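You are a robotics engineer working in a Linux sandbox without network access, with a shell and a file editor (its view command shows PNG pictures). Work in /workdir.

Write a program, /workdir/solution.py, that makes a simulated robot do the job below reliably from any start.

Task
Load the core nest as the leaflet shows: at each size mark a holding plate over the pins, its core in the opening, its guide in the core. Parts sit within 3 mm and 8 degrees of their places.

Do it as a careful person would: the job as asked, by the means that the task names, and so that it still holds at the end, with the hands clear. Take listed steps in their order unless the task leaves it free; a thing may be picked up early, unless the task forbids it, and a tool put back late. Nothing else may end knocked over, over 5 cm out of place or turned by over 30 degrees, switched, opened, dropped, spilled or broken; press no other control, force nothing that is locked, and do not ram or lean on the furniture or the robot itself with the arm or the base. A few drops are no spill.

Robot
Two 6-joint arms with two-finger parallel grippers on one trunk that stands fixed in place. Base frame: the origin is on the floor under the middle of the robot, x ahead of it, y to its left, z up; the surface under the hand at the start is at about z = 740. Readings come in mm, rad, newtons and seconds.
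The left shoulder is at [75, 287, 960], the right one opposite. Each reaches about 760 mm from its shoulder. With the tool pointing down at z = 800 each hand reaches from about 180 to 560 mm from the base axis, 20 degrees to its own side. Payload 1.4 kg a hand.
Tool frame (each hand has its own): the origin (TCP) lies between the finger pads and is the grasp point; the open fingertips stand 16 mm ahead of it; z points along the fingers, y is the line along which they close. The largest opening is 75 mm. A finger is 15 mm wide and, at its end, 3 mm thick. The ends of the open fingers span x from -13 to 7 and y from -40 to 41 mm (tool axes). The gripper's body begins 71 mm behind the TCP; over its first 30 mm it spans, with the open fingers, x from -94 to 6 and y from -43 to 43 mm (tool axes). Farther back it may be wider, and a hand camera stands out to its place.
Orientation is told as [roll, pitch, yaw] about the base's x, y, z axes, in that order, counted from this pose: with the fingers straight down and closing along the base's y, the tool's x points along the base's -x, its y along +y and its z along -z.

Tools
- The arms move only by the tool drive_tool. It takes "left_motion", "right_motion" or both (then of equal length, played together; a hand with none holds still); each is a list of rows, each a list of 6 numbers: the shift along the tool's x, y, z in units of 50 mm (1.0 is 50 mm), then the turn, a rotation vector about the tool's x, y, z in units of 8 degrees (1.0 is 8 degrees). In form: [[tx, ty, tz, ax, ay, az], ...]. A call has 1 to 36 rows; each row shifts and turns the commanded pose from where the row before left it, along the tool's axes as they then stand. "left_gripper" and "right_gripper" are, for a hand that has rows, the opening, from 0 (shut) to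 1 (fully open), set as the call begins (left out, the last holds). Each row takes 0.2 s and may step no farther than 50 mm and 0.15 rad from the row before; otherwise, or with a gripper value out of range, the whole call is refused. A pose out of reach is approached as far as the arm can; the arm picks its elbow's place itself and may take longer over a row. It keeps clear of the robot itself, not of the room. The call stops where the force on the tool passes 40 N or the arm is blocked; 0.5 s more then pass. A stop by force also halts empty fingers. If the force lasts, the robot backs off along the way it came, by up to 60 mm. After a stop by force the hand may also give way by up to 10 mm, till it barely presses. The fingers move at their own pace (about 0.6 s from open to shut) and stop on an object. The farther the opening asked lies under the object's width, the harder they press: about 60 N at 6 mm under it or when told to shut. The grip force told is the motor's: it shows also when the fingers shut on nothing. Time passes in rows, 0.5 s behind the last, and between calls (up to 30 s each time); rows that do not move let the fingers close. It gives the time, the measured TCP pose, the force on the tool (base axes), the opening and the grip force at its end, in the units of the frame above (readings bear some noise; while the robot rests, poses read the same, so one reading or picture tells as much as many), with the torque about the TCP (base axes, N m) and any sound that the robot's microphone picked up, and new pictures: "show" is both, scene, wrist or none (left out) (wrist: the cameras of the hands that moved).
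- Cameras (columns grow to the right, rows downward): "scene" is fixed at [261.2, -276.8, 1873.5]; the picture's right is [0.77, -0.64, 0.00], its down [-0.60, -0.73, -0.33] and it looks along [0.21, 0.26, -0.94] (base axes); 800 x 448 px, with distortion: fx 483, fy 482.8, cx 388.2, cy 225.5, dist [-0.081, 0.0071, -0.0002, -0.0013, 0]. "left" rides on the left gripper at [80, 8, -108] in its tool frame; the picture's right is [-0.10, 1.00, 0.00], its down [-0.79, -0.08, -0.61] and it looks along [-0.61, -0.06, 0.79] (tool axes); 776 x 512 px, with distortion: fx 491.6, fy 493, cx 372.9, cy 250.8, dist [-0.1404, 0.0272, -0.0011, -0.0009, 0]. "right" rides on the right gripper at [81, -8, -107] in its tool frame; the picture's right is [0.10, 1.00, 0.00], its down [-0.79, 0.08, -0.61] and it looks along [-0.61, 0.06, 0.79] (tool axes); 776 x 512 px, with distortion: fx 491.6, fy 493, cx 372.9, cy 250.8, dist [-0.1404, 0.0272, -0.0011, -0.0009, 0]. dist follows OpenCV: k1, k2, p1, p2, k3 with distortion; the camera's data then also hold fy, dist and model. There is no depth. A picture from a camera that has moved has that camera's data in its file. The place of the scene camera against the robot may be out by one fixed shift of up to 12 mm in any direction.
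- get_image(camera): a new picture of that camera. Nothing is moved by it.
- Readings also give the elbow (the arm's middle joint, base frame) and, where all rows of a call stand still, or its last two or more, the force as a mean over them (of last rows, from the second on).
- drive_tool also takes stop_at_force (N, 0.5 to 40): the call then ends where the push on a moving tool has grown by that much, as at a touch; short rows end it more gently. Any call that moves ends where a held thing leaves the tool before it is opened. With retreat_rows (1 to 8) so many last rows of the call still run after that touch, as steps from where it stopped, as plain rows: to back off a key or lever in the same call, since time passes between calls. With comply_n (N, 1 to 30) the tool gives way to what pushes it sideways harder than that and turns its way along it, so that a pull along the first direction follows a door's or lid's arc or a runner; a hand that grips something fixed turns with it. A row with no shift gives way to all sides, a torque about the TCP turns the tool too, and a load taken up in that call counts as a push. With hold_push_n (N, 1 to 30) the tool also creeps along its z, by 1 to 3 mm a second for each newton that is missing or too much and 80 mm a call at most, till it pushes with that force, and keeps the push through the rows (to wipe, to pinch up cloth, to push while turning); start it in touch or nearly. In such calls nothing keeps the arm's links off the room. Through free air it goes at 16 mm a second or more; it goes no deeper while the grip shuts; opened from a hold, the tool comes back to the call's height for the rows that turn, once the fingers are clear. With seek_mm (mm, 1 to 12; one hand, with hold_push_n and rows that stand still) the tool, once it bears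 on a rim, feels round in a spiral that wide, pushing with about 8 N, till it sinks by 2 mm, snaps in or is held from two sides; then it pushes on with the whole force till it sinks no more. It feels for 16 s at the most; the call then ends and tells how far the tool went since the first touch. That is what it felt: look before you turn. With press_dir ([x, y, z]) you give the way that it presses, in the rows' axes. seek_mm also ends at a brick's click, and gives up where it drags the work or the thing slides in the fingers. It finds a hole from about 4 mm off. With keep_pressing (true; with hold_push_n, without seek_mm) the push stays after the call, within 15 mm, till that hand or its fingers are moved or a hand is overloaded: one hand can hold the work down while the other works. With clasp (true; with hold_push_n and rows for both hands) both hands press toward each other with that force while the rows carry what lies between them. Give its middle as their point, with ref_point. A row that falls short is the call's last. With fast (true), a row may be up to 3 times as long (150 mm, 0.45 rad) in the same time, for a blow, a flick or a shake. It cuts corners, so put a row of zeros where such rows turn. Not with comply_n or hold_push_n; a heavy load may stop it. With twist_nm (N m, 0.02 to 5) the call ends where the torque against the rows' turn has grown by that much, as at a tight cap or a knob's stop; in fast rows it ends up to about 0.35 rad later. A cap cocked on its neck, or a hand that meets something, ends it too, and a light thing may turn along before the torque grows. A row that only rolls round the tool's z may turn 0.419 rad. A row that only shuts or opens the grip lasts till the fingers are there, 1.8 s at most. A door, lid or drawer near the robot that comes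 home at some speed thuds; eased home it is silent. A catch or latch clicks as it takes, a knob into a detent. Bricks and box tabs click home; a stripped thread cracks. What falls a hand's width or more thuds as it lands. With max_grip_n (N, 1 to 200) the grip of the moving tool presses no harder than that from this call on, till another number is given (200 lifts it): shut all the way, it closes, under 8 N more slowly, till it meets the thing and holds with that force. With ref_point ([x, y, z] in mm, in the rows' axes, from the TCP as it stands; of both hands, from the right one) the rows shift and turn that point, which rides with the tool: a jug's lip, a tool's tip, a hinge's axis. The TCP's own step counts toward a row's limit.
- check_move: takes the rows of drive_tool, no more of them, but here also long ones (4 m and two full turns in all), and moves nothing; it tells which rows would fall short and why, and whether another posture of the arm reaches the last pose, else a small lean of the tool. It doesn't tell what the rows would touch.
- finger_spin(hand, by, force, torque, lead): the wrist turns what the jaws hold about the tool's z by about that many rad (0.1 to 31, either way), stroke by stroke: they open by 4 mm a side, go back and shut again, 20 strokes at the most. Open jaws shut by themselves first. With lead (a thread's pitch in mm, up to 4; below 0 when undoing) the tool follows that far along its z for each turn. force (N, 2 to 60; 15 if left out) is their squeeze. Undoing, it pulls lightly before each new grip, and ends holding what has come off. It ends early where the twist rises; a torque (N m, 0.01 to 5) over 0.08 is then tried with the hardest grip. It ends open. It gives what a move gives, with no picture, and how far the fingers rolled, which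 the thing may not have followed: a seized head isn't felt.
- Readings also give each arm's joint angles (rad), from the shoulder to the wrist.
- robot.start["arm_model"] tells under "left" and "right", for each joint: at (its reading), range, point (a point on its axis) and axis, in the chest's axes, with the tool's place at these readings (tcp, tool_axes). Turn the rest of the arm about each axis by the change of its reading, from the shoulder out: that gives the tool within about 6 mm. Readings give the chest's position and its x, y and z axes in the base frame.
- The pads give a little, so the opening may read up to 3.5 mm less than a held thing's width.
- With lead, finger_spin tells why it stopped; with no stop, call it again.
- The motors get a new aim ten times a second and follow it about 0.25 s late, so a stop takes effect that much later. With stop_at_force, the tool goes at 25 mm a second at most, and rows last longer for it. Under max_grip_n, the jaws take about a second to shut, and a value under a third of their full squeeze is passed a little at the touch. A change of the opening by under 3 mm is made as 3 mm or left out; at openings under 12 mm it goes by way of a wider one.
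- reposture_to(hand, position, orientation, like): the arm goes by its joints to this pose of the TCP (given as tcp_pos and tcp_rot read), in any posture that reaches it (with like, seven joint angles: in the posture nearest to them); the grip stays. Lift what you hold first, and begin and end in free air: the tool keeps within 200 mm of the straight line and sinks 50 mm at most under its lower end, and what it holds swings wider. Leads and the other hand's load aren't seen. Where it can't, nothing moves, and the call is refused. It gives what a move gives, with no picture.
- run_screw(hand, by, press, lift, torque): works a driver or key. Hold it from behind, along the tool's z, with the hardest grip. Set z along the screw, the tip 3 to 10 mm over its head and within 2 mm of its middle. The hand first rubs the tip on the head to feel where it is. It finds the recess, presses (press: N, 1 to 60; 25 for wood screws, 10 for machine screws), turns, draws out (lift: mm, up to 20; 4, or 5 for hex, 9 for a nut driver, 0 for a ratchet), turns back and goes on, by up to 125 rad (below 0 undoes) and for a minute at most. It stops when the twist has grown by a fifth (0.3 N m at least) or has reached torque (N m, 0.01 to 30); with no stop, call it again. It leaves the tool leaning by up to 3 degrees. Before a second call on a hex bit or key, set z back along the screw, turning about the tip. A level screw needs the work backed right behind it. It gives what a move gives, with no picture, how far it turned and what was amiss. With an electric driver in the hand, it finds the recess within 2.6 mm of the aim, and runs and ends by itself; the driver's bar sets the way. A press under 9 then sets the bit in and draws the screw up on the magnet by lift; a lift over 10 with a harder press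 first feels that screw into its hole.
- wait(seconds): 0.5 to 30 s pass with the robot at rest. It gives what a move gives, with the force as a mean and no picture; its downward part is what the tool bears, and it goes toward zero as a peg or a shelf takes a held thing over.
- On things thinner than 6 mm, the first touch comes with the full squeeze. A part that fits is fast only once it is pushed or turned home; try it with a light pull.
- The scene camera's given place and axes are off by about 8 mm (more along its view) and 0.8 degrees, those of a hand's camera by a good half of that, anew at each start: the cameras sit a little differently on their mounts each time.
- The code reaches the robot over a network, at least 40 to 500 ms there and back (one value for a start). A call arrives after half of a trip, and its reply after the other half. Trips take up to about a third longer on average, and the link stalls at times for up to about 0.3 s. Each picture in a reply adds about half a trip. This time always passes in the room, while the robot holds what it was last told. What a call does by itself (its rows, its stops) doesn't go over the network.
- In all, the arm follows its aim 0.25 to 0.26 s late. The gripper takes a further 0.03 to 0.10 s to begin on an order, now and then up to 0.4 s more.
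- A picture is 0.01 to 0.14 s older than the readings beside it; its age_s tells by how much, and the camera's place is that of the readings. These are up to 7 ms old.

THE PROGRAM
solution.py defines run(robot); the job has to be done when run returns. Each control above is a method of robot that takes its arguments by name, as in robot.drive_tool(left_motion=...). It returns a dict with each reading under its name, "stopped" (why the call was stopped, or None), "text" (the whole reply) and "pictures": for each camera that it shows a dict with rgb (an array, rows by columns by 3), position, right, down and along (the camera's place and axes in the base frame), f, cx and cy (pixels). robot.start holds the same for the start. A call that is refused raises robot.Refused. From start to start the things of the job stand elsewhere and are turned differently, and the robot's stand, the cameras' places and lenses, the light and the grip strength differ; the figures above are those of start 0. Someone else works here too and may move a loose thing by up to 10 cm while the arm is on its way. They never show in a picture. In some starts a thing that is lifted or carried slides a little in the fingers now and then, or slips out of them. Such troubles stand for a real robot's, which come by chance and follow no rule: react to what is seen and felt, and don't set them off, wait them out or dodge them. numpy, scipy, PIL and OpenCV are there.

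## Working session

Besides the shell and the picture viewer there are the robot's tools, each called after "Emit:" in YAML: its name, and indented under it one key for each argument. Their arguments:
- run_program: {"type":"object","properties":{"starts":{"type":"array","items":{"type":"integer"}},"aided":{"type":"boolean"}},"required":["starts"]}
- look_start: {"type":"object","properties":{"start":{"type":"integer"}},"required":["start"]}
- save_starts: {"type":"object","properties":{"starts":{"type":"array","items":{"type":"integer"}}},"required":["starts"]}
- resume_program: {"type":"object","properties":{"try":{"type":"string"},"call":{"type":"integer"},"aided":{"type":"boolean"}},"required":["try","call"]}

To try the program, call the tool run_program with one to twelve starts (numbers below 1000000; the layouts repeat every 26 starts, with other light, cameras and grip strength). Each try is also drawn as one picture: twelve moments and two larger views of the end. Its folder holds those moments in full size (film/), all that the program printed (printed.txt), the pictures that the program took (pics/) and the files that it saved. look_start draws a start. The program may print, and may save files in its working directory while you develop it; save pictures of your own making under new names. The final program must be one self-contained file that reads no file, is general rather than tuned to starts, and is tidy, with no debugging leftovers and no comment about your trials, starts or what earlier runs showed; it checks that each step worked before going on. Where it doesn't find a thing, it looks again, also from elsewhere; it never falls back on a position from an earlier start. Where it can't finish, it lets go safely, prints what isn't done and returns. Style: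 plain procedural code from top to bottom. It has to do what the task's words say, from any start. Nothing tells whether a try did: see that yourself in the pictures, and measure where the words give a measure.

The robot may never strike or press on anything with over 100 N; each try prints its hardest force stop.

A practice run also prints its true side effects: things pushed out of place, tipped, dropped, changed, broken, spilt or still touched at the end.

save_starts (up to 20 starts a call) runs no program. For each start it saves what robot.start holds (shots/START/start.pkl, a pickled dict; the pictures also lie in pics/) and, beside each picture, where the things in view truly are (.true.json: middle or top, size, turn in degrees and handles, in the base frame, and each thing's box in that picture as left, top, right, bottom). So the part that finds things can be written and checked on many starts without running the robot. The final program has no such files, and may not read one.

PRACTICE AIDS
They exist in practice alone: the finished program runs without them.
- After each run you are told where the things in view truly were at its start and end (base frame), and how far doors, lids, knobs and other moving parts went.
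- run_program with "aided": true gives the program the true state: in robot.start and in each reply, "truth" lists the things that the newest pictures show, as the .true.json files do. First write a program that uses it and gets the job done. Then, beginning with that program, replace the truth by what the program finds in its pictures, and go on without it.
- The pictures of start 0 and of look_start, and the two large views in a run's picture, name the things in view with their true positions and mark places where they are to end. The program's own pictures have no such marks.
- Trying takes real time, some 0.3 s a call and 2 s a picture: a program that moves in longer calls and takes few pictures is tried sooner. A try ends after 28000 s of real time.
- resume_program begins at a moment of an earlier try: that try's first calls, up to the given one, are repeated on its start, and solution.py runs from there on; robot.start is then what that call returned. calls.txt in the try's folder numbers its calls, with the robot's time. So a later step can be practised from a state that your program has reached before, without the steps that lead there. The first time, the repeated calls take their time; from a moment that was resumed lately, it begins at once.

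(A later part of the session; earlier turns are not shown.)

View /workdir/tmp/a.png

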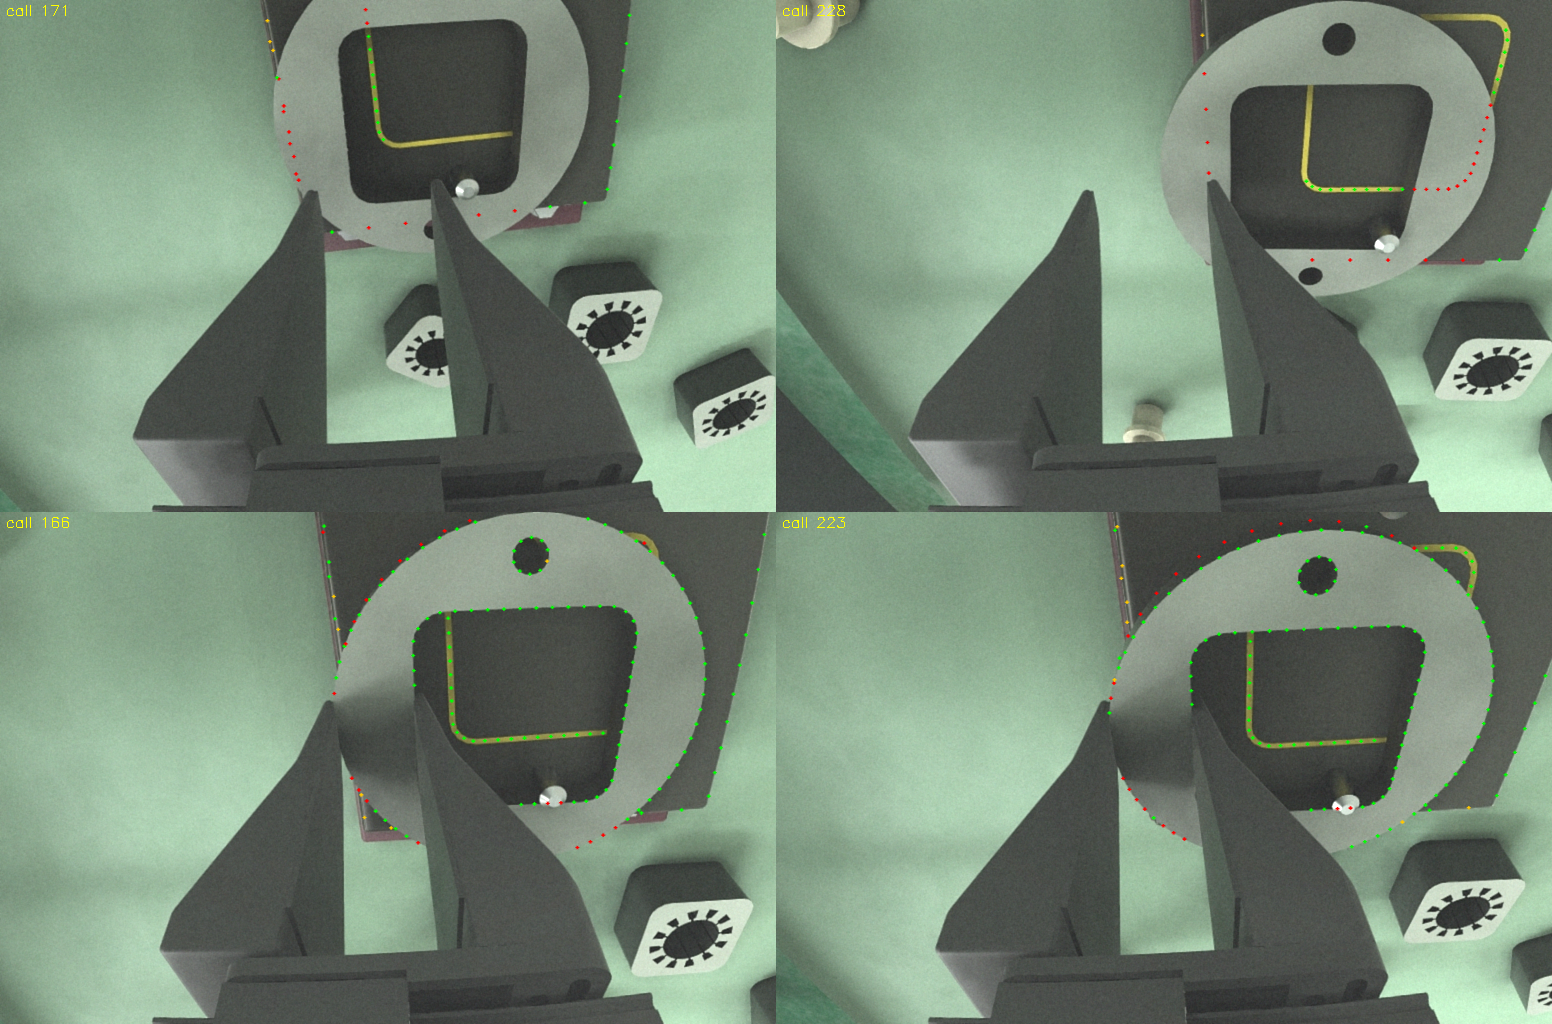

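```bash
cd /workdir && wc -l src/*.py && cat src/a_geometry.py src/b_vision.py
```

```text
  296 src/a_geometry.py
  208 src/b_vision.py
  196 src/c_arm.py
  245 src/d_room.py
  116 src/e_plan.py
  179 src/f_skills.py
   84 src/g_job.py
 1324 total
"""Loads the core nest: three holding plates, then their cores, then their guides.

The hand cameras do the measuring. Edge models of the nest and the parts are fitted to the
pictures; the nest serves to calibrate both arms, and a held part is steered onto its seat by
seeing the two in one picture. Lengths are in mm, angles in rad, poses are 4 x 4 matrices.
"""
from types import SimpleNamespace

import cv2
import numpy as np
from scipy.optimize import least_squares
from scipy.spatial.transform import Rotation

DEG = np.pi / 180
HANDS = ("left", "right")
SIZES = ("small", "medium", "large")
KINDS = ("plate", "core", "guide")
NEST = ("nest", 1)  # a thing's name is (kind, size)

# The nest's origin is the middle of its top, with x from the small mark to the large one.
# A part's origin is the middle of its underside; a plate's x runs through its pin holes.
NEST_TOP = 782.0
NEST_HEIGHT = 42.0
STAND_HEIGHT = 28.0
PITCH = 126.0
PIN_X, PIN_HEIGHT = 42.0, 15.0
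PLATE_RADIUS = 52.0
CORE_HALF = (21.0, 25.0, 29.0)
BORE = (10.85, 13.35, 15.85)
SLOT_END = (16.4, 19.9, 23.4)
FLANGE = (14.0, 16.5, 19.0)
PLAY = 0.38
STEM_RADIUS = 8.0
HEIGHT = {"plate": 10.0, "core": 26.0, "guide": 44.0}
FACE_Z = {"plate": 10.0, "core": 26.0, "guide": 24.0}  # the widest face that looks up
SEAT_Z = {"plate": 0.0, "core": 0.0, "guide": 6.0}
RIM_Z = {"plate": PIN_HEIGHT, "core": 10.0, "guide": 26.0}
WEIGHT = {"plate": (5.1, 4.5, 3.8), "core": (2.4, 3.3, 4.4), "guide": (0.2, 0.2, 0.3)}  # N
TURNS = {"plate": 2, "core": 4, "guide": 24}  # ways round in which a part fits

# The gripper, in the tool frame.
DOWN = np.diag([-1.0, 1.0, -1.0])
TIP = np.array([0.5, 0.0, 16.0])
FULL_OPENING = 75.0
FINGER_Z = (-58.0, -35.0, -8.0, 16.0)
FINGER_BACK = (-90.0, -60.0, -28.0, -6.0)
FINGER_THICKNESS = (28.0, 18.5, 7.0, 2.8)


# ---------------------------------------------------------------- poses

def pose(rotation=np.eye(3), position=(0, 0, 0)):
    T = np.eye(4)
    T[:3, :3], T[:3, 3] = rotation, position
    return T


def rot(vector):
    return cv2.Rodrigues(np.asarray(vector, float))[0]


def rotvec(R):
    return Rotation.from_matrix(R).as_rotvec()


def inv(T):
    return pose(T[:3, :3].T, -T[:3, :3].T @ T[:3, 3])


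def apply(T, points):
    return points @ T[:3, :3].T + T[:3, 3]


def shift(x=0.0, y=0.0, z=0.0):
    return pose(position=(x, y, z))


def flat(position, yaw=0.0):
    return pose(rot([0, 0, yaw]), position)


def twist(x):
    """The pose with the rotation vector x[:3] and the position x[3:]."""
    return pose(rot(x[:3]), x[3:6])


def untwist(T):
    return np.r_[rotvec(T[:3, :3]), T[:3, 3]]


def yaw_of(T):
    return np.arctan2(T[1, 0] - T[0, 1], T[0, 0] + T[1, 1])


def tilt_of(T):
    return np.arccos(np.clip(T[2, 2], -1, 1))


def wrap(angle, period=2 * np.pi):
    return (angle + period / 2) % period - period / 2


def tool_axes(yaw, lean=0.0):
    """Fingers down, then leaning ahead, then turned about the vertical."""
    return rot([0, 0, yaw]) @ rot([0, -lean, 0]) @ DOWN


def grid(*axes):
    return np.stack(np.meshgrid(*axes, indexing="ij"), -1).reshape(-1, len(axes)).astype(float)


# ---------------------------------------------------------------- shapes
# An edge point is a row: place (3), tangent (3), direction of the darker side (3, zero if
# unknown), and a flag for the middle of a yellow line.

def edge_rows(places, tangents, darker=0.0, yellow=0.0):
    rows = np.zeros((len(places), 10))
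    rows[:, :3], rows[:, 3:6], rows[:, 6:9], rows[:, 9] = places, tangents, darker, yellow
    return rows


def level_curve(places, normals, z, darker, yellow=0.0):
    """Edge points from complex places and outward normals; darker is 1 outside, -1 inside."""
    outward = np.c_[normals.real, normals.imag, np.zeros(len(places))]
    return edge_rows(np.c_[places.real, places.imag, np.full(len(places), z)],
                     np.cross([0, 0, 1], outward), darker * outward, yellow)


def arc(radius, z, angles, darker=0, x=0.0):
    normals = np.exp(1j * np.asarray(angles))
    return level_curve(x + radius * normals, normals, z, darker)


def circle(radius, z, count, darker=0, x=0.0):
    return arc(radius, z, np.arange(count) * 2 * np.pi / count, darker, x)


def rounded_square(half, radius, z, darker=0, x=0.0, yellow=0.0):
    along = np.linspace(-0.9, 0.9, 10) * (half - radius)
    corner = np.exp(1j * (np.arange(4) + 0.5) * np.pi / 8)
    quarters = 1j ** np.arange(4)[:, None]
    places = np.r_[half + 1j * along, (half - radius) * (1 + 1j) + radius * corner] * quarters
    normals = np.r_[np.ones(10), corner] * quarters
    return level_curve(x + places.ravel(), normals.ravel(), z, darker, yellow)


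def line(start, end, count, darker=0.0):
    start, end = np.array(start, float), np.array(end, float)
    places = start + (np.arange(count)[:, None] + 0.5) / count * (end - start)
    return edge_rows(places, (end - start) / np.linalg.norm(end - start), darker)


def nest_edges(eye):
    edges = []
    for side in (-1, 1):  # the top's edges count where the camera sees no side face below them
        if side * eye[1] < 50:
            edges.append(line((-186, side * 59.6, -0.3), (186, side * 59.6, -0.3), 40, (0, -side, 0)))
        if side * eye[0] < 150:
            edges.append(line((side * 186.3, -58, -0.3), (side * 186.3, 58, -0.3), 8, (-side, 0, 0)))
    for size in range(3):
        x = (size - 1) * PITCH
        edges.append(rounded_square(CORE_HALF[size] - 0.6, 7.8, 0.4, x=x, yellow=1))
        for z, side in ((-4.6, 1), (-27.2, -1)):
            edges.append(line((x - 42, -60.8, z), (x + 42, -60.8, z), 7, (0, 0, side)))
            end = x + 42.4 * side
            edges.append(line((end, -60.8, -5), (end, -60.8, -27), 4, (side, 0, 0)))
    return edges


def plate_edges(size):
    half = CORE_HALF[size] + PLAY
    return [circle(PLATE_RADIUS, 10, 72, 1), rounded_square(half, 8.9, 10, -1),
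            circle(4.3, 10, 10, -1, PIN_X), circle(4.3, 10, 10, -1, -PIN_X)]


def core_edges(size):
    teeth = np.arange(12) * 30 * DEG
    edges = [rounded_square(CORE_HALF[size], 8.5, 26, 1),
             arc(BORE[size], 26, np.r_[teeth - 0.1, teeth + 0.1], -1),
             arc(SLOT_END[size], 26, teeth + 15 * DEG, -1)]
    for side in (-1, 1):
        outward = np.exp(1j * (teeth + (15 + 7 * side) * DEG))
        edges.append(level_curve((SLOT_END[size] - 2) * outward, 1j * outward, 26, -side))
    return edges


def guide_edges(size, eye):
    toward, away = np.arctan2(eye[1], eye[0]), np.hypot(*eye[:2])
    body = BORE[size] - PLAY
    angles = np.arange(48) * 7.5 * DEG
    chamfer_shows = away * np.cos(angles - toward) - eye[2] > body
    top = angles[::2] if np.linalg.norm(eye) < 250 else toward + np.linspace(2.4, 3.9, 6)
    edges = [arc(body - 2, 0, angles[chamfer_shows]), arc(body, 2, angles[~chamfer_shows]),
             circle(FLANGE[size], 23.5, 48), arc(6.5, 44, top)]
    for radius, low, high, count in ((body, 3, 19, 9), (STEM_RADIUS, 26, 42, 6)):
        graze = np.arccos(min(1.0, radius / (away + 1e-6)))
        for angle in (toward - graze, toward + graze):
            x, y = radius * np.cos(angle), radius * np.sin(angle)
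            edges.append(line((x, y, low), (x, y, high), count))
    return edges


def edges_of(name, eye, with_foot=False):
    """The edge points of a thing for a camera at eye, all in the thing's own frame."""
    kind, size = name
    if kind == "nest":
        edges = nest_edges(eye)
    elif kind == "plate":
        edges = plate_edges(size) + with_foot * [circle(PLATE_RADIUS, 0, 48, -1)]
    elif kind == "core":
        edges = core_edges(size) + with_foot * [rounded_square(CORE_HALF[size], 8.5, 0, -1)]
    else:
        edges = guide_edges(size, eye)
    return np.vstack(edges)


def grip_width(name):
    kind, size = name
    wall = PLATE_RADIUS - CORE_HALF[size] - PLAY
    return {"plate": wall, "core": 2 * CORE_HALF[size], "guide": 2 * STEM_RADIUS}[kind]


def finger_edges(opening):
    """The outline of the two fingers' ends as their own camera sees it."""
    edges = []
    for side in (-1, 1):
        y, inward = side * opening / 2, (0, -side, 0)
        edges += [line((6.8, y + side * 2.8, 15), (6.5, y + side * 6.6, -5), 12, inward),
                  line((6.2, y + side * 7.5, -10), (5.8, y + side * 16.1, -30), 10, inward),
                  line((6.5, y + side * 0.3, 16), (6.5, y + side * 1.5, 16), 4, (0, 0, -1)),
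                  line((-7.0, y, 14), (-26.1, y, -10), 14, (0, side, 0)),
                  line((4.0, y, 16), (-4.7, y, 16), 4, (0, side, 0))]
    return np.vstack(edges)


def prism(outline_distance, z, low, high):
    vertical = np.maximum(low - z, z - high)
    inside = np.minimum(np.maximum(outline_distance, vertical), 0)
    return inside + np.hypot(np.maximum(outline_distance, 0), np.maximum(vertical, 0))


def box_distance(x, y, half_x, half_y, radius=0.0):
    return prism(np.abs(x) - half_x + radius, y, radius - half_y, half_y - radius) - radius


def distance_to(name, points):
    """The distance of points from a thing (negative inside), in the thing's own frame."""
    kind, size = name
    x, y, z = np.moveaxis(points, -1, 0)
    radial, half = np.hypot(x, y), CORE_HALF[size]
    if kind == "plate":
        opening = box_distance(x, y, half + PLAY, half + PLAY, 8.9)
        return prism(np.maximum(radial - PLATE_RADIUS, -opening), z, 0, 10)
    if kind == "core":
        return prism(np.maximum(box_distance(x, y, half, half, 8.5), BORE[size] - radial), z, 0, 26)
    if kind == "guide":
        return np.min([prism(radial - BORE[size] + PLAY + np.clip(2 - z, 0, 2), z, 0, 20),
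                       prism(radial - FLANGE[size], z, 20, 23.5),
                       prism(radial - STEM_RADIUS, z, 20, 43)], axis=0)
    pin = np.abs(np.abs(x) - PITCH * (np.abs(x) > PITCH / 2)) - PIN_X
    return np.min([prism(box_distance(x, y, 186.5, 60), z, -30, 0),
                   prism(box_distance(x, y, 214, 66), z, -NEST_HEIGHT, -30),
                   prism(np.hypot(pin, y) - 4, z, 0, PIN_HEIGHT)], axis=0)


def inside_gripper(points, opening, margin):
    x, y, z = np.moveaxis(points, -1, 0)
    beyond = np.abs(y) - opening / 2
    finger = ((z < 16 + margin) & (z > -58) & (x < 6.5 + margin) & (beyond > -margin)
              & (x > np.interp(z, FINGER_Z, FINGER_BACK) - margin)
              & (beyond < np.interp(z, FINGER_Z, FINGER_THICKNESS) + margin))
    return finger | ((z < -53) & (x < 9) & (x > -94) & (np.abs(y) < 70))


def gripper_points(opening):
    """Points spread over the fingers, the body, the wrist and the camera."""
    z, across, out, side = grid(np.linspace(-58, 16, 16), np.linspace(0, 1, 5), (0, 1), (-1, 1)).T
    thickness = np.interp(z, FINGER_Z, FINGER_THICKNESS)
    fingers = np.c_[6.5 + across * (np.interp(z, FINGER_Z, FINGER_BACK) - 6.5),
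                    side * (opening / 2 + out * thickness), z]
    half = max(45.0, opening / 2 + 28)
    body = grid(np.linspace(-94, 8, 6), np.linspace(-half, half, 7), (-60, -80, -100))
    wrist = grid((-85, -44, -3), (-40, 0, 40), (-130, -170, -210))
    camera = grid((30, 50, 68, 80, 94), (-20, 0, 20), (-120, -96))
    return np.vstack([fingers, body, wrist, camera])


def part_points(name):
    """Points spread over a part's outside."""
    kind, size = name
    if kind == "core":
        rings = [rounded_square(CORE_HALF[size], 8.5, z)[::2] for z in (0, 26)]
    else:
        radius = PLATE_RADIUS if kind == "plate" else FLANGE[size]
        rings = [circle(radius, z, 24) for z in (0, HEIGHT[kind] / 2, HEIGHT[kind])]
    return np.vstack(rings)[:, :3]


# ---------------------------------------------------------------- pictures

EDGE_CONTRAST = 0.035  # the weakest edge that counts, as a share of the picture's brightness
RESTING = np.array([0.7 * DEG, 0.7 * DEG, 20 * DEG, 20, 20, 3])  # how far a fit may stray
LOOSE = np.array([6 * DEG, 6 * DEG, 20 * DEG, 30, 30, 20])


def make_view(picture, tool, mount, opening):
    """A picture made ready for fitting, with the poses of its tool and its camera."""
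    rgb = picture["rgb"].astype(np.float32)
    rgb = cv2.GaussianBlur(rgb / np.percentile(rgb[::4, ::4], 80), (0, 0), 0.8)
    yellow = cv2.GaussianBlur(rgb[..., 0] + rgb[..., 1] - 2 * rgb[..., 2], (0, 0), 0.7)
    yellow = cv2.morphologyEx(yellow, cv2.MORPH_TOPHAT, np.ones((13, 13), np.uint8))
    return SimpleNamespace(picture=picture, rgb=rgb, yellow=yellow, fields={}, tool=tool,
                           camera=tool @ mount, opening=opening)


def project(view, points):
    p = view.picture
    local = apply(inv(view.camera), points)
    depth = np.maximum(local[..., 2], 1e-3)
    x, y = np.clip(local[..., 0] / depth, -1.5, 1.5), np.clip(local[..., 1] / depth, -1.5, 1.5)
    k1, k2, p1, p2, k3 = p["dist"]
    r2 = x * x + y * y
    scale = 1 + r2 * (k1 + r2 * (k2 + r2 * k3))
    return np.stack([p["cx"] + p["f"] * (x * scale + 2 * p1 * x * y + p2 * (r2 + 2 * x * x)),
                     p["cy"] + p["fy"] * (y * scale + p1 * (r2 + 2 * y * y) + 2 * p2 * x * y)], -1)


def on_plane(view, pixels, z):
    """Where the rays through these pixels meet the level z."""
    p = view.picture
    matrix = np.array([[p["f"], 0, p["cx"]], [0, p["fy"], p["cy"]], [0, 0, 1]])
    rays = cv2.undistortPoints(pixels.reshape(-1, 1, 2), matrix, np.array(p["dist"]))[:, 0]
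    rays = np.c_[rays, np.ones(len(rays))] @ view.camera[:3, :3].T
    eye = view.camera[:3, 3]
    return eye + rays * ((z - eye[2]) / np.minimum(rays[:, 2:], -1e-3))


def sample(image, pixels):
    pixels = pixels.astype(np.float32)
    pieces = np.array_split(pixels, len(pixels) // 30000 + 1)
    return np.concatenate([cv2.remap(image, piece, None, cv2.INTER_LINEAR) for piece in pieces])


def in_frame(view, pixels, border=6):
    rows, columns = view.yellow.shape
    return ((pixels > border) & (pixels < (columns - border, rows - border))).all(-1)


def visible_edges(view, name, T, things, with_foot=False):
    """The edge points of a thing at T that neither it, the gripper nor other things hide."""
    eye = view.camera[:3, 3]
    edges = edges_of(name, apply(inv(T), eye), with_foot)
    edges = edges[in_frame(view, project(view, apply(T, edges[:, :3])))]
    places = apply(T, edges[:, :3])[:, None]
    rays = eye - places
    length = np.linalg.norm(rays, axis=2, keepdims=True)
    near_eye = eye - rays / length * np.minimum(np.arange(60, 220, 2.0)[:, None], length)
    hidden = inside_gripper(apply(inv(view.tool), near_eye), view.opening, 1.2).any(1)
    near_place = places + rays / length * np.geomspace(1.5, 130, 36)[:, None]
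    hidden |= (distance_to(name, apply(inv(T), near_place)) < -0.2).any(1)
    for other, where in things.items():
        if other != name and (other == NEST or np.linalg.norm(where[:3, 3] - T[:3, 3]) < 330):
            slack = -2.5 if other == NEST and name[0] != "nest" else 0.3
            hidden |= (distance_to(other, apply(inv(where), near_place)) < slack).any(1)
    return edges[~hidden]


def image_normals(view, places, tangents):
    pixels = project(view, places)
    along = project(view, places + 0.05 * tangents) - pixels
    normals = np.stack([along[..., 1], -along[..., 0]], -1)
    return pixels, normals / (np.linalg.norm(normals, axis=-1, keepdims=True) + 1e-12)


def measure_edges(view, T, edges, reach):
    """For each edge point: its pixel, its normal, how far off an edge is, whether there is one."""
    places = apply(T, edges[:, :3])
    pixels, normals = image_normals(view, places, edges[:, 3:6] @ T[:3, :3].T)
    darker = project(view, places + 0.05 * edges[:, 6:9] @ T[:3, :3].T) - pixels
    darker = np.sign((darker * normals).sum(1))[:, None]
    steps = np.arange(-reach - 4, reach + 4.1, 0.5)
    across = pixels[:, None] + steps[:, None] * normals[:, None]
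    along = (normals[:, ::-1] * (-1, 1))[:, None]
    colour = sum(sample(view.rgb, across + k * along) for k in (-1.5, 0, 1.5)) / 3
    change = colour[:, 5:-9] - colour[:, 9:-5]
    strength = np.sqrt((change ** 2).mean(2))
    strength *= darker * change.mean(2) > -0.5 * strength
    yellow = cv2.GaussianBlur(sample(view.yellow, across), (15, 1), 3.5)[:, 7:-7] / 4
    strength = np.where(edges[:, 9:] > 0, yellow, strength)
    before, here, after = strength[:, :-2], strength[:, 1:-1], strength[:, 2:]
    peak = (here >= before) & (here > after) & (here > EDGE_CONTRAST) & (before * after > 0)
    offsets = steps[8:-8] + 0.25 * (before - after) / np.minimum(before - 2 * here + after, -1e-9)
    merit = np.log(np.clip(here, 1e-3, 6 * EDGE_CONTRAST)) - np.abs(steps[8:-8]) / reach
    best = np.arange(len(edges)), np.where(peak, merit, -np.inf).argmax(1)
    return pixels, normals, np.where(peak[best], offsets[best], 0), peak[best]


def fit_edges(view, edges, T, prior, spread, reaches):
    """Moves T till its edges lie on the picture's. Gives it and the share of edges that do."""
    stiffness = np.diag(1 / spread ** 2)
    for reach in reaches:
        pixels, normals, offsets, found = measure_edges(view, T, edges, reach)
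        slopes = np.stack([((project(view, apply(T @ twist(d), edges[:, :3])) - pixels)
                            * normals).sum(1) * 1e4 for d in np.eye(6) * 1e-4], 1)
        strayed, step = untwist(inv(prior) @ T), np.zeros(6)
        for scale in np.array([1.0, 0.6, 0.4, 0.3, 0.25, 0.25]) * reach:
            weights = found / (1 + ((offsets - slopes @ step) / scale) ** 2) ** 2
            weighted = slopes.T * weights / (0.3 * reach) ** 2
            step = np.linalg.solve(weighted @ slopes + stiffness,
                                   weighted @ offsets - stiffness @ strayed)
        T = T @ twist(step)
    return T, np.mean(found & (np.abs(offsets - slopes @ step) < 0.7))


def fit_thing(view, name, T, things, spread=RESTING, with_foot=True, reach=8):
    """Fits a thing's edges from the pose T on. Gives its pose, its quality and its edge count."""
    prior = T
    if name[0] == "guide":  # it is round, so its yaw stays as it is
        spread = spread * (1, 1, 1e-3, 1, 1, 1)
    for reaches in ((reach, 0.6 * reach, 4), (3, 2, 2)):
        edges = visible_edges(view, name, T, things, with_foot)
        if len(edges) < 25:
            return SimpleNamespace(pose=T, quality=0.0, count=0)
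        T, quality = fit_edges(view, edges, T, prior, spread, np.round(reaches))
    return SimpleNamespace(pose=T, quality=quality, count=len(edges))


def direction_field(view, yellow, blur):
    """For each pixel, the direction of the edges around it, as a vector of twice their angle."""
    if (yellow, blur) not in view.fields:
        image = view.yellow[..., None] / 4 if yellow else view.rgb
        dy, dx = np.gradient(image, axis=(0, 1))
        xx, xy, yy = (cv2.GaussianBlur(product.mean(2), (0, 0), 1.0)
                      for product in (dx * dx, dx * dy, dy * dy))
        field = np.dstack([xx - yy, 2 * xy]) / (xx + yy + (0.6 * EDGE_CONTRAST) ** 2)[..., None]
        view.fields[yellow, blur] = cv2.GaussianBlur(field, (0, 0), blur)
    return view.fields[yellow, blur]


def agreement(view, edges, T, shifts, blur):
    """How well the picture's edges agree with a thing's, for each shift of the pose T."""
    places = apply(T, edges[:, :3]) + shifts[:, None]
    pixels, normals = image_normals(view, places, edges[:, 3:6] @ T[:3, :3].T)
    field = sample(direction_field(view, False, blur), pixels)
    if edges[:, 9].any():
        field = np.where(edges[:, 9:] > 0, sample(direction_field(view, True, blur), pixels), field / 3)
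    nx, ny = normals[..., 0], normals[..., 1]
    return (field[..., 0] * (nx * nx - ny * ny) + field[..., 1] * 2 * nx * ny).mean(1)


def best_match(view, name, poses, shifts, things, blur=2.0):
    """Of these poses with these shifts, the one at which a thing agrees best with the picture."""
    best, best_pose = -np.inf, poses[0]
    for T in poses:
        edges = visible_edges(view, name, T, things, True)
        if len(edges) >= 20:
            scores = agreement(view, edges[::len(edges) // 60 + 1], T, shifts, blur)
            if scores.max() > best:
                best, best_pose = scores.max(), shift(*shifts[scores.argmax()]) @ T
    return best_pose


def level_shifts(span, step):
    steps = np.arange(-span, span + 0.1, step)
    return grid(steps, steps, [0])


def likeness(view, name, places):
    """How much the picture at these places looks like the middle of a part's top face."""
    kind, size = name
    if kind == "plate":
        return agreement(view, circle(PLATE_RADIUS, 0, 20), pose(), places, 2.0)
    if kind == "guide":
        red, green, blue = sample(view.rgb, project(view, places)[:, None])[:, 0].T
        cream = (red > 0.98 * green) & (red < 1.4 * green) & (green > 1.05 * blue) & (red > 0.6)
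        return cream * agreement(view, circle(FLANGE[size], 0, 20), pose(), places, 2.0)
    brightness = np.log(view.rgb.mean(2) + 0.05)
    bore, ring = (sample(brightness, project(view, places[:, None] + circle(radius, 0, 12)[:, :3]))
                  for radius in (0.65 * BORE[size], (SLOT_END[size] + CORE_HALF[size]) / 2))
    return np.percentile(ring, 20, axis=1) - np.percentile(bore, 80, axis=1)


def likely_spots(view, name, z, count):
    """The likeliest places for a part that stands on the level z."""
    height = FACE_Z[name[0]]
    rows, columns = (np.arange(0, n, 3) for n in view.yellow.shape)
    places = on_plane(view, grid(rows, columns)[:, ::-1].copy(), z + height)
    near = np.linalg.norm(places - view.camera[:3, 3], axis=1) < 620
    scores = np.zeros(len(places), np.float32)
    if near.any():
        scores[near] = likeness(view, name, places[near])
    image = scores.reshape(len(rows), len(columns))
    peaks = np.flatnonzero((image == cv2.dilate(image, np.ones((9, 9)))) & (image > 0.1))
    return places[peaks[np.argsort(-scores[peaks])[:count]]] - (0, 0, height)


def fit_upright(view, name, place, things):
    """Fits a part that stands near this place, turned any way."""
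    kind = name[0]
    yaws = [0.0] if kind == "guide" else np.arange(0, 2 * np.pi / TURNS[kind], 7.5 * DEG)
    others = {other: T for other, T in things.items()
              if other == NEST or np.linalg.norm(T[:2, 3] - place[:2]) > 15 or other[0] != kind}
    T = best_match(view, name, [flat(place, yaw) for yaw in yaws], level_shifts(4.5, 1.5), {})
    return fit_thing(view, name, T, others, reach=6)
```

```bash
cd /workdir && cat src/c_arm.py src/d_room.py
```

```text
# ---------------------------------------------------------------- arms

JOINTS = [0, 1, 3, 4, 5, 6]
FRICTION = np.array([2.2, 13.5, 5, 5, 4.5, 4.3]) * 1e-3  # how far each joint trails its command
STIFFNESS = np.array([80, 80, 80, 10, 10, 10]) * 1e3  # N mm / rad
LEAST_ELBOW = 0.45
ROW_UNITS = np.array([8 * DEG] * 3 + [50.0] * 3)
STILL = [[0.0] * 6] * 3


class Mishap(Exception):
    """A move was stopped, or the held part has left the fingers."""


def nearest_rotation(columns):
    u, _, vt = np.linalg.svd(np.array(columns, float).T)
    return u @ vt


def about(axis, point, angle):
    R = rot(axis * angle)
    return pose(R, point - R @ point)


def angle_about(axis, start, end):
    sine = np.linalg.det([axis, start, end])
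    return np.arctan2(sine, start @ end - (start @ axis) * (end @ axis))


def read_pose(reply, hand):
    turn = Rotation.from_euler("xyz", reply[hand + "_tcp_rot"]).as_matrix()
    return pose(turn @ DOWN, reply[hand + "_tcp_pos"])


def make_arm(robot, hand):
    start, model = robot.start, robot.start["arm_model"][hand]
    at, limits, points, axes = (np.array(model[key], float)[JOINTS]
                                for key in ("at", "range", "point", "axis"))
    axes /= np.linalg.norm(axes, axis=1, keepdims=True)
    points += start["chest position"]
    points[4] = points[5] + axes[5] * ((points[4] - points[5]) @ axes[5])  # the wrist's centre
    tool = pose(nearest_rotation(model["tool_axes"]), np.add(model["tcp"], start["chest position"]))
    picture = start["pictures"][hand]
    camera = pose(nearest_rotation([picture[key] for key in ("right", "down", "along")]),
                  picture["position"])
    arm = SimpleNamespace(robot=robot, hand=hand, at=at, limits=limits, points=points, axes=axes,
                          tool=tool, mount=inv(read_pose(start, hand)) @ camera,
                          errors=np.zeros(14), sightings=[], held=None, in_hand=None, pressing=0.0)
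    take_readings(arm, start)
    arm.command = arm.joints
    return arm


def forward(arm, joints):
    """The tool's pose, as the robot would read it, at these joint angles."""
    T = np.eye(4)
    for axis, point, angle in zip(arm.axes, arm.points, joints - arm.at):
        T = T @ about(axis, point, angle)
    return T @ arm.tool


def inverse(arm, T, least_elbow=0.0):
    """The joint angles for a pose; for one too far out, those of the nearest with its axes."""
    up, pitch, _, _, side, roll = arm.axes
    foot, shoulder, elbow, wrist, centre, _ = arm.points
    move = T @ inv(arm.tool)
    swing = angle_about(up, centre - foot, apply(move, centre) - foot)
    move = about(up, foot, -swing) @ move
    along = move[:3, :3] @ roll
    square = angle_about(side, roll, pitch)
    sway = square - np.sign(square) * np.arccos(np.clip(pitch @ along, -1, 1))
    slope = angle_about(pitch, rot(side * sway) @ roll, along)
    spin = roll @ rotvec(rot(-side * sway) @ rot(-pitch * slope) @ move[:3, :3])
    target = apply(move, centre) - rot(pitch * slope) @ (centre - wrist) - shoulder
    upper, fore = elbow - shoulder, wrist - elbow
    cosine = (target @ target - upper @ upper - fore @ fore) / 2
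    cosine /= np.linalg.norm(upper) * np.linalg.norm(fore)
    bend = np.arccos(np.clip(cosine, -1, 1)) - angle_about(pitch, upper, fore)
    bend = max(bend, least_elbow - arm.at[2])
    lift = angle_about(pitch, upper + rot(pitch * bend) @ fore, target)
    return wrap(arm.at + (swing, lift, bend, slope - lift - bend, sway, spin))


def corrections(errors):
    """An arm's errors as the pose of its base, its joints' offsets and the pose of its tool."""
    return flat(errors[:3], errors[3]), np.r_[0, errors[4:8], 0], twist(errors[8:])


def tool_pose(arm, joints=None, errors=None):
    """Where the tool truly is."""
    base, offsets, end = corrections(arm.errors if errors is None else errors)
    return base @ forward(arm, (arm.joints if joints is None else joints) + offsets) @ end


def joints_for(arm, T):
    """The joint angles that bring the tool truly to T."""
    base, offsets, end = corrections(arm.errors)
    return inverse(arm, inv(base) @ T @ inv(end), LEAST_ELBOW + offsets[2]) - offsets


def strain(arm, T):
    """How near to its joints' limits a pose brings an arm; infinite if it is out of reach."""
    joints = joints_for(arm, T)
    room = np.minimum(joints - arm.limits[:, 0], arm.limits[:, 1] - joints)
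    room[2] = min(room[2], joints[2] - LEAST_ELBOW - 0.3)
    return np.inf if room.min() < 0.06 else np.sum(1 / (room + 0.3))


def take_readings(arm, reply):
    arm.reply = reply
    arm.joints = inverse(arm, read_pose(reply, arm.hand))
    arm.opening = reply[arm.hand + "_width"]


def sag(arm, joints):
    """How far each joint gives under the held part's weight, or as the fingertips press down."""
    point, load = TIP, -arm.pressing
    if arm.held:
        kind, size = arm.held
        point, load = arm.in_hand[:3, 3], WEIGHT[kind][size]
    heights = np.array([apply(forward(arm, joints + step), point)[2]
                        for step in np.eye(7, 6) * 1e-3])
    return load * (heights[:6] - heights[6]) / 1e-3 / STIFFNESS


def rows_through(arm, commands, pace):
    """The rows of drive_tool that lead through these joint angles and ease into the last."""
    most = pace * np.array([0.07, 0.07, 0.07, 26.0, 26.0, 26.0])
    steps = [commands[0]]
    for start, end in zip(commands, commands[1:]):
        poses = [forward(arm, joints) for joints in np.linspace(start, end, 5)]
        longest = max(np.abs(untwist(inv(a) @ b) / most).max() for a, b in zip(poses, poses[1:]))
        steps += list(np.linspace(start, end, int(4 * longest) + 2)[1:])
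    steps[-1:] = [steps[-1] + share * (steps[-2] - steps[-1]) for share in (0.45, 0.15, 0)]
    rows, here = [], forward(arm, steps[0])
    for joints in steps[1:]:
        step = np.round(untwist(inv(here) @ forward(arm, joints)) / ROW_UNITS, 3)
        rows.append(np.roll(step, 3).tolist())
        here = here @ twist(step * ROW_UNITS)
    return rows


def is_holding(arm, name):
    return -4 < arm.opening - grip_width(name) < 2


def play(arm, rows, opening=None, **options):
    """Sends rows to an arm, and checks that they ran and that it still has what it held."""
    seeking = "seek_mm" in options
    if opening is not None:
        options[arm.hand + "_gripper"] = float(np.clip(opening / FULL_OPENING, 0, 1))
    for first in range(0, len(rows), 36):
        options[arm.hand + "_motion"] = rows[first:first + 36]
        take_readings(arm, arm.robot.drive_tool(**options))
        if arm.reply["stopped"] or seeking:
            arm.command = arm.joints
        if (arm.reply["stopped"] and not seeking) or (arm.held and not is_holding(arm, arm.held)):
            raise Mishap


def drive(arm, path, opening=None, pace=1.0):
    """Moves an arm through these joint angles, leading each joint by its friction and its load."""
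    commands, here = [arm.command], arm.joints
    lead = np.clip(arm.command - sag(arm, here) - here, -FRICTION - 0.015, FRICTION + 0.015)
    for joints in np.clip(path, arm.limits[:, 0] + 0.05, arm.limits[:, 1] - 0.05):
        heading = np.sign(joints - here) * (np.abs(joints - here) > 1e-3)
        known = heading * lead if len(path) == 1 else 0  # a short step keeps the lag that it finds
        lead = np.where(heading, heading * np.maximum(known, FRICTION), lead)
        if np.abs(here + lead + sag(arm, here) - commands[-1]).max() > 1e-3:
            commands.append(here + lead + sag(arm, here))
        commands.append(joints + lead + sag(arm, joints))
        here = joints
    arm.command = commands[-1]
    play(arm, rows_through(arm, commands, pace), opening)


def relax(arm):
    """Takes all the push out of an arm."""
    rows, arm.command = rows_through(arm, [arm.command, arm.joints], 0.5), arm.joints
    play(arm, rows)


def set_fingers(arm, opening):
    play(arm, STILL, opening)


def command_afresh(arm):
    """Tells the arm outright where to be, so that the rows that follow start from a known pose."""
    arm.command = arm.joints
    T = forward(arm, arm.command)
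    turn = Rotation.from_matrix(T[:3, :3] @ DOWN).as_euler("xyz")
    take_readings(arm, arm.robot.reposture_to(hand=arm.hand, position=T[:3, 3].tolist(),
                                              orientation=turn.tolist(),
                                              like=arm.reply[arm.hand + "_joint angles"]))


# ---------------------------------------------------------------- getting about

TABLE = NEST_TOP - NEST_HEIGHT
TRAVEL_LEVEL = TABLE + 56  # above the guides and the plates on their stand


def lifted(T, height):
    return shift(z=height) @ T


def carried_points(arm, opening):
    """Points over the gripper and what it holds, in the tool frame."""
    points = [gripper_points(opening)]
    if arm.held:
        points.append(apply(arm.in_hand, part_points(arm.held)))
    return np.vstack(points)


def clearance(job, points, spared=()):
    """How far these points stay from the robot's trunk, the leaflet and the known things."""
    x, y, z = points.T
    gaps = [np.maximum(x - 165, z - 930).min()]
    if NEST in job.things:
        ahead, aside, up = (points - job.things[NEST][:3, 3]).T
        gaps.append(np.maximum(105 + 0.4 * up - ahead, np.abs(aside - 75) - 270).min())
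    gaps += [distance_to(name, apply(inv(T), points)).min()
             for name, T in job.things.items() if name not in spared]
    return min(gaps)


def straight(arm, start, end):
    """The joint angles along a straight line between two poses."""
    step = untwist(inv(start) @ end)
    count = int(np.linalg.norm(step[3:]) / 14) + 1
    return [joints_for(arm, start @ twist(step * share))
            for share in np.linspace(0, 1, count + 1)[1:]]


def move_to(arm, goal, within=np.inf, pace=0.4):
    """Moves the tool straight to a pose, and again till it is within this distance of it."""
    for _ in range(5):
        drive(arm, straight(arm, tool_pose(arm), goal), pace=pace)
        if np.linalg.norm(tool_pose(arm)[:3, 3] - goal[:3, 3]) < within:
            return True
    return False


def travel(job, arm, goal, opening=None):
    """Brings the tool to a pose in free air, over whatever lies between."""
    start = tool_pose(arm)
    points = carried_points(arm, arm.opening if opening is None else max(opening, arm.opening))
    for level in TRAVEL_LEVEL + np.arange(0, 160, 15):
        first, last = (lifted(T, max(0, level - apply(T, points)[:, 2].min()))
                       for T in (start, goal))
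        across = np.linspace(joints_for(arm, first), joints_for(arm, last), 15)
        swept = np.vstack([apply(tool_pose(arm, joints), points) for joints in across[1:-1]])
        if swept[:, 2].min() > TRAVEL_LEVEL - 3 and clearance(job, swept, [arm.held]) > 18:
            break
    path = straight(arm, start, first) + [across[-1]] + straight(arm, last, goal)
    drive(arm, path, opening)


def park(job, arm):
    aside = 300 if arm.hand == "left" else -300
    base = corrections(arm.errors)[0]
    travel(job, arm, base @ pose(DOWN, (290, aside, 960)))


def take_turn(job, arm):
    """Moves the other arm out of the way."""
    if job.working not in (None, arm):
        park(job, job.working)
    job.working = arm


def look(arm):
    """What the hand's camera sees now."""
    picture = arm.robot.get_image(camera=arm.hand)["pictures"][arm.hand]
    return make_view(picture, tool_pose(arm), arm.mount, arm.opening)


def lookout(job, arm, place, distance, yaw, lean):
    """The pose from which the camera sees a place past the fingers, if the arm can get there."""
    axes = tool_axes(yaw, lean)
    T = pose(axes, place - axes @ (arm.mount[:3, 3] + distance * np.array([-0.44, 0, 0.9])))
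    points = apply(T, gripper_points(0))
    clear = points[:, 2].min() > TRAVEL_LEVEL + 20 and clearance(job, points) > 25
    return T if clear and np.isfinite(strain(arm, T)) else None


def look_at(job, arm, place, distance, turn=0.0):
    """Takes a picture of a place from as steeply above as the arm can; None if it cannot."""
    toward = place - arm.points[0]
    for lean in np.array([0, 8, -8, 16, -16, 24, 32, 40]) * DEG:
        T = lookout(job, arm, place, distance, np.arctan2(toward[1], toward[0]) + turn, lean)
        if T is not None:
            take_turn(job, arm)
            travel(job, arm, T, 0)
            return look(arm)
    return None


# ---------------------------------------------------------------- calibration

ERROR_SPREAD = np.r_[40, 40, 6, 8 * DEG, [2.5 * DEG] * 4, [3 * DEG] * 3, [6] * 3]
SIGHTING_SPREAD = np.r_[[0.25 * DEG] * 3, [0.8] * 3]


def find_fingers(arm, picture):
    """Where the camera truly sits, judged by the open fingers, and how well they fit."""
    view, edges = make_view(picture, pose(), arm.mount, FULL_OPENING), finger_edges(FULL_OPENING)
    pixels, normals = image_normals(view, edges[:, :3], edges[:, 3:6])
    darker = project(view, edges[:, :3] + 0.05 * edges[:, 6:9]) - pixels
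    inward = 3 * normals * np.sign((darker * normals).sum(1, keepdims=True))
    shifts = grid(*[np.arange(-16, 16.1, 1.25)] * 3)
    pixels = project(view, edges[:, :3] + shifts[:, None])
    brightness = np.log(view.rgb.max(2) + 0.04)
    contrast = sample(brightness, pixels - inward) - sample(brightness, pixels + inward)
    T = shift(*shifts[np.clip(contrast, -0.3, 0.3).mean(1).argmax()])
    T, quality = fit_edges(view, edges, T, T, np.array([1e-4] * 3 + [3] * 3), (4, 3, 2))
    return inv(T) @ arm.mount, quality


def calibrate_camera(job, arm):
    """Parks the arm and fixes its camera's place by the better of two pictures."""
    pictures = [arm.robot.start["pictures"][arm.hand]]
    command_afresh(arm)
    park(job, arm)
    pictures.append(look(arm).picture)
    arm.mount = max((find_fingers(arm, picture) for picture in pictures), key=lambda f: f[1])[0]


def find_nest(job, view, near, span):
    """Fits the nest within this span of a pose; None if it is not there."""
    turns = [near @ flat((0, 0, 0), yaw) for yaw in np.arange(-15, 16, 3) * DEG]
    T = best_match(view, NEST, turns, level_shifts(span, 5), {}, blur=4.0)
    fit = fit_thing(view, NEST, T, {}, LOOSE, reach=18)
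    fit = fit_thing(view, NEST, fit.pose, {}, LOOSE, reach=5)
    return fit.pose if fit.quality > 0.55 and fit.count > 70 else None


def add_sighting(job, arm, view, seen):
    """Refits the arm's errors to all its sightings of the nest, this one included."""
    def misfit(errors):
        gaps = [untwist(inv(job.things[NEST]) @ tool_pose(arm, joints, errors) @ nest)
                for joints, nest in arm.sightings]
        return np.r_[(gaps / SIGHTING_SPREAD).ravel(), errors / ERROR_SPREAD]

    arm.sightings.append((arm.joints, inv(view.tool) @ seen))
    arm.errors = least_squares(misfit, arm.errors, x_scale=ERROR_SPREAD, loss="soft_l1").x


def search_nest(job):
    """Looks over the middle of the table till the nest is found."""
    for x, y in ((510, 0), (510, 150), (510, -150), (420, 60), (600, -60), (510, 300), (510, -300)):
        for arm in sorted(job.arms, key=lambda arm: abs(arm.points[0, 1] - y)):
            place = np.array([x, y, NEST_TOP])
            view = look_at(job, arm, place, 330, np.arctan2(arm.points[0, 1] - y, 700))
            seen = view and find_nest(job, view, flat(place, -90 * DEG), 130)
            if seen is not None:
                job.things[NEST] = flat((*seen[:2, 3], NEST_TOP), yaw_of(seen))
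                return True
    return False


def calibrate_arm(job, arm):
    """Views the nest from postures that differ widely, and so learns the arm's errors."""
    nest = job.things[NEST]
    toward = nest[:3, 3] - arm.points[0]
    facing = np.arctan2(toward[1], toward[0]) / 2
    poses = [lookout(job, arm, apply(nest, np.array([x, 0, 0])), distance, facing + turn, lean)
             for x, distance, turn, lean in grid((-50, 50), (320, 250, 190),
                                                 (0, -35 * DEG, 35 * DEG), (0, 0.2, 0.4, 0.55))]
    poses = [T for T in poses if T is not None]
    postures = np.array([joints_for(arm, T) for T in poses]) * (1, 1, 1, 1, 1, 0.5)
    novelty = np.full(len(poses), np.inf)
    take_turn(job, arm)
    for _ in range(min(12, len(poses))):
        chosen = novelty.argmax()
        novelty = np.minimum(novelty, np.linalg.norm(postures - postures[chosen], axis=1))
        travel(job, arm, poses[chosen], 0)
        view = look(arm)
        seen = find_nest(job, view, nest, 25 if arm.sightings else 75)
        if seen is not None:
            add_sighting(job, arm, view, seen)
        if len(arm.sightings) == 6:
            break
    return len(arm.sightings) >= 3


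# ---------------------------------------------------------------- finding the parts

QUALITY = {"nest": 0.5, "plate": 0.66, "core": 0.6, "guide": 0.52}  # the least that counts as seen
LEVELS = {"plate": (TABLE + STAND_HEIGHT, TABLE), "core": (TABLE,), "guide": (TABLE,)}

# Places to look at, from the nest: first where the parts are laid out, then all around.
LEFT_PLACES = ((0, 380), (0, 260), (0, 480), (100, 380), (-130, 330), (-130, 120))
RIGHT_PLACES = ((-130, -300), (40, -320), (-110, -470), (60, -470), (-170, -90), (190, -360),
                (-220, -400), (-60, -220), (0, -580))


def is_seen(name, fit):
    return fit.quality >= QUALITY[name[0]] and fit.count >= (25 if name == NEST else 45)


def spot_parts(job, view, names):
    """Looks for these parts all over a picture. Notes and gives those that it finds."""
    found = []
    for name in names:
        kind = name[0]
        others = {other: T for other, T in job.things.items() if other not in names or other in found}
        places = [place for z in LEVELS[kind] for place in likely_spots(view, name, z, 4)]
        for place in places:
            if any(np.linalg.norm(T[:2, 3] - place[:2]) < 20 for T in others.values()):
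                continue
            fit = fit_upright(view, name, place, others)
            if is_seen(name, fit) and all(
                    fit_upright(view, (kind, size), place, others).quality < fit.quality - 0.08
                    for size in range(3) if size != name[1]):
                job.things[name] = fit.pose
                found.append(name)
                break
    return found


def lose(job, name):
    job.last_places[name] = job.things.pop(name)[:3, 3]


def survey(job, names):
    """Looks from place to place till these parts are all found. Gives those that are not."""
    missing = list(names)
    around = LEFT_PLACES + RIGHT_PLACES if names[0][0] == "plate" else RIGHT_PLACES + LEFT_PLACES
    places = [job.last_places[name][:2] for name in names if name in job.last_places]
    for x, y in places + list(job.things[NEST][:2, 3] + around):
        place = np.array([x, y, TABLE])
        view = look_at(job, job.arms[int(place[1] < 0)], place, 330)
        if view:
            found = spot_parts(job, view, missing)
            missing = [name for name in missing if name not in found]
        if not missing:
            break
    return missing
```

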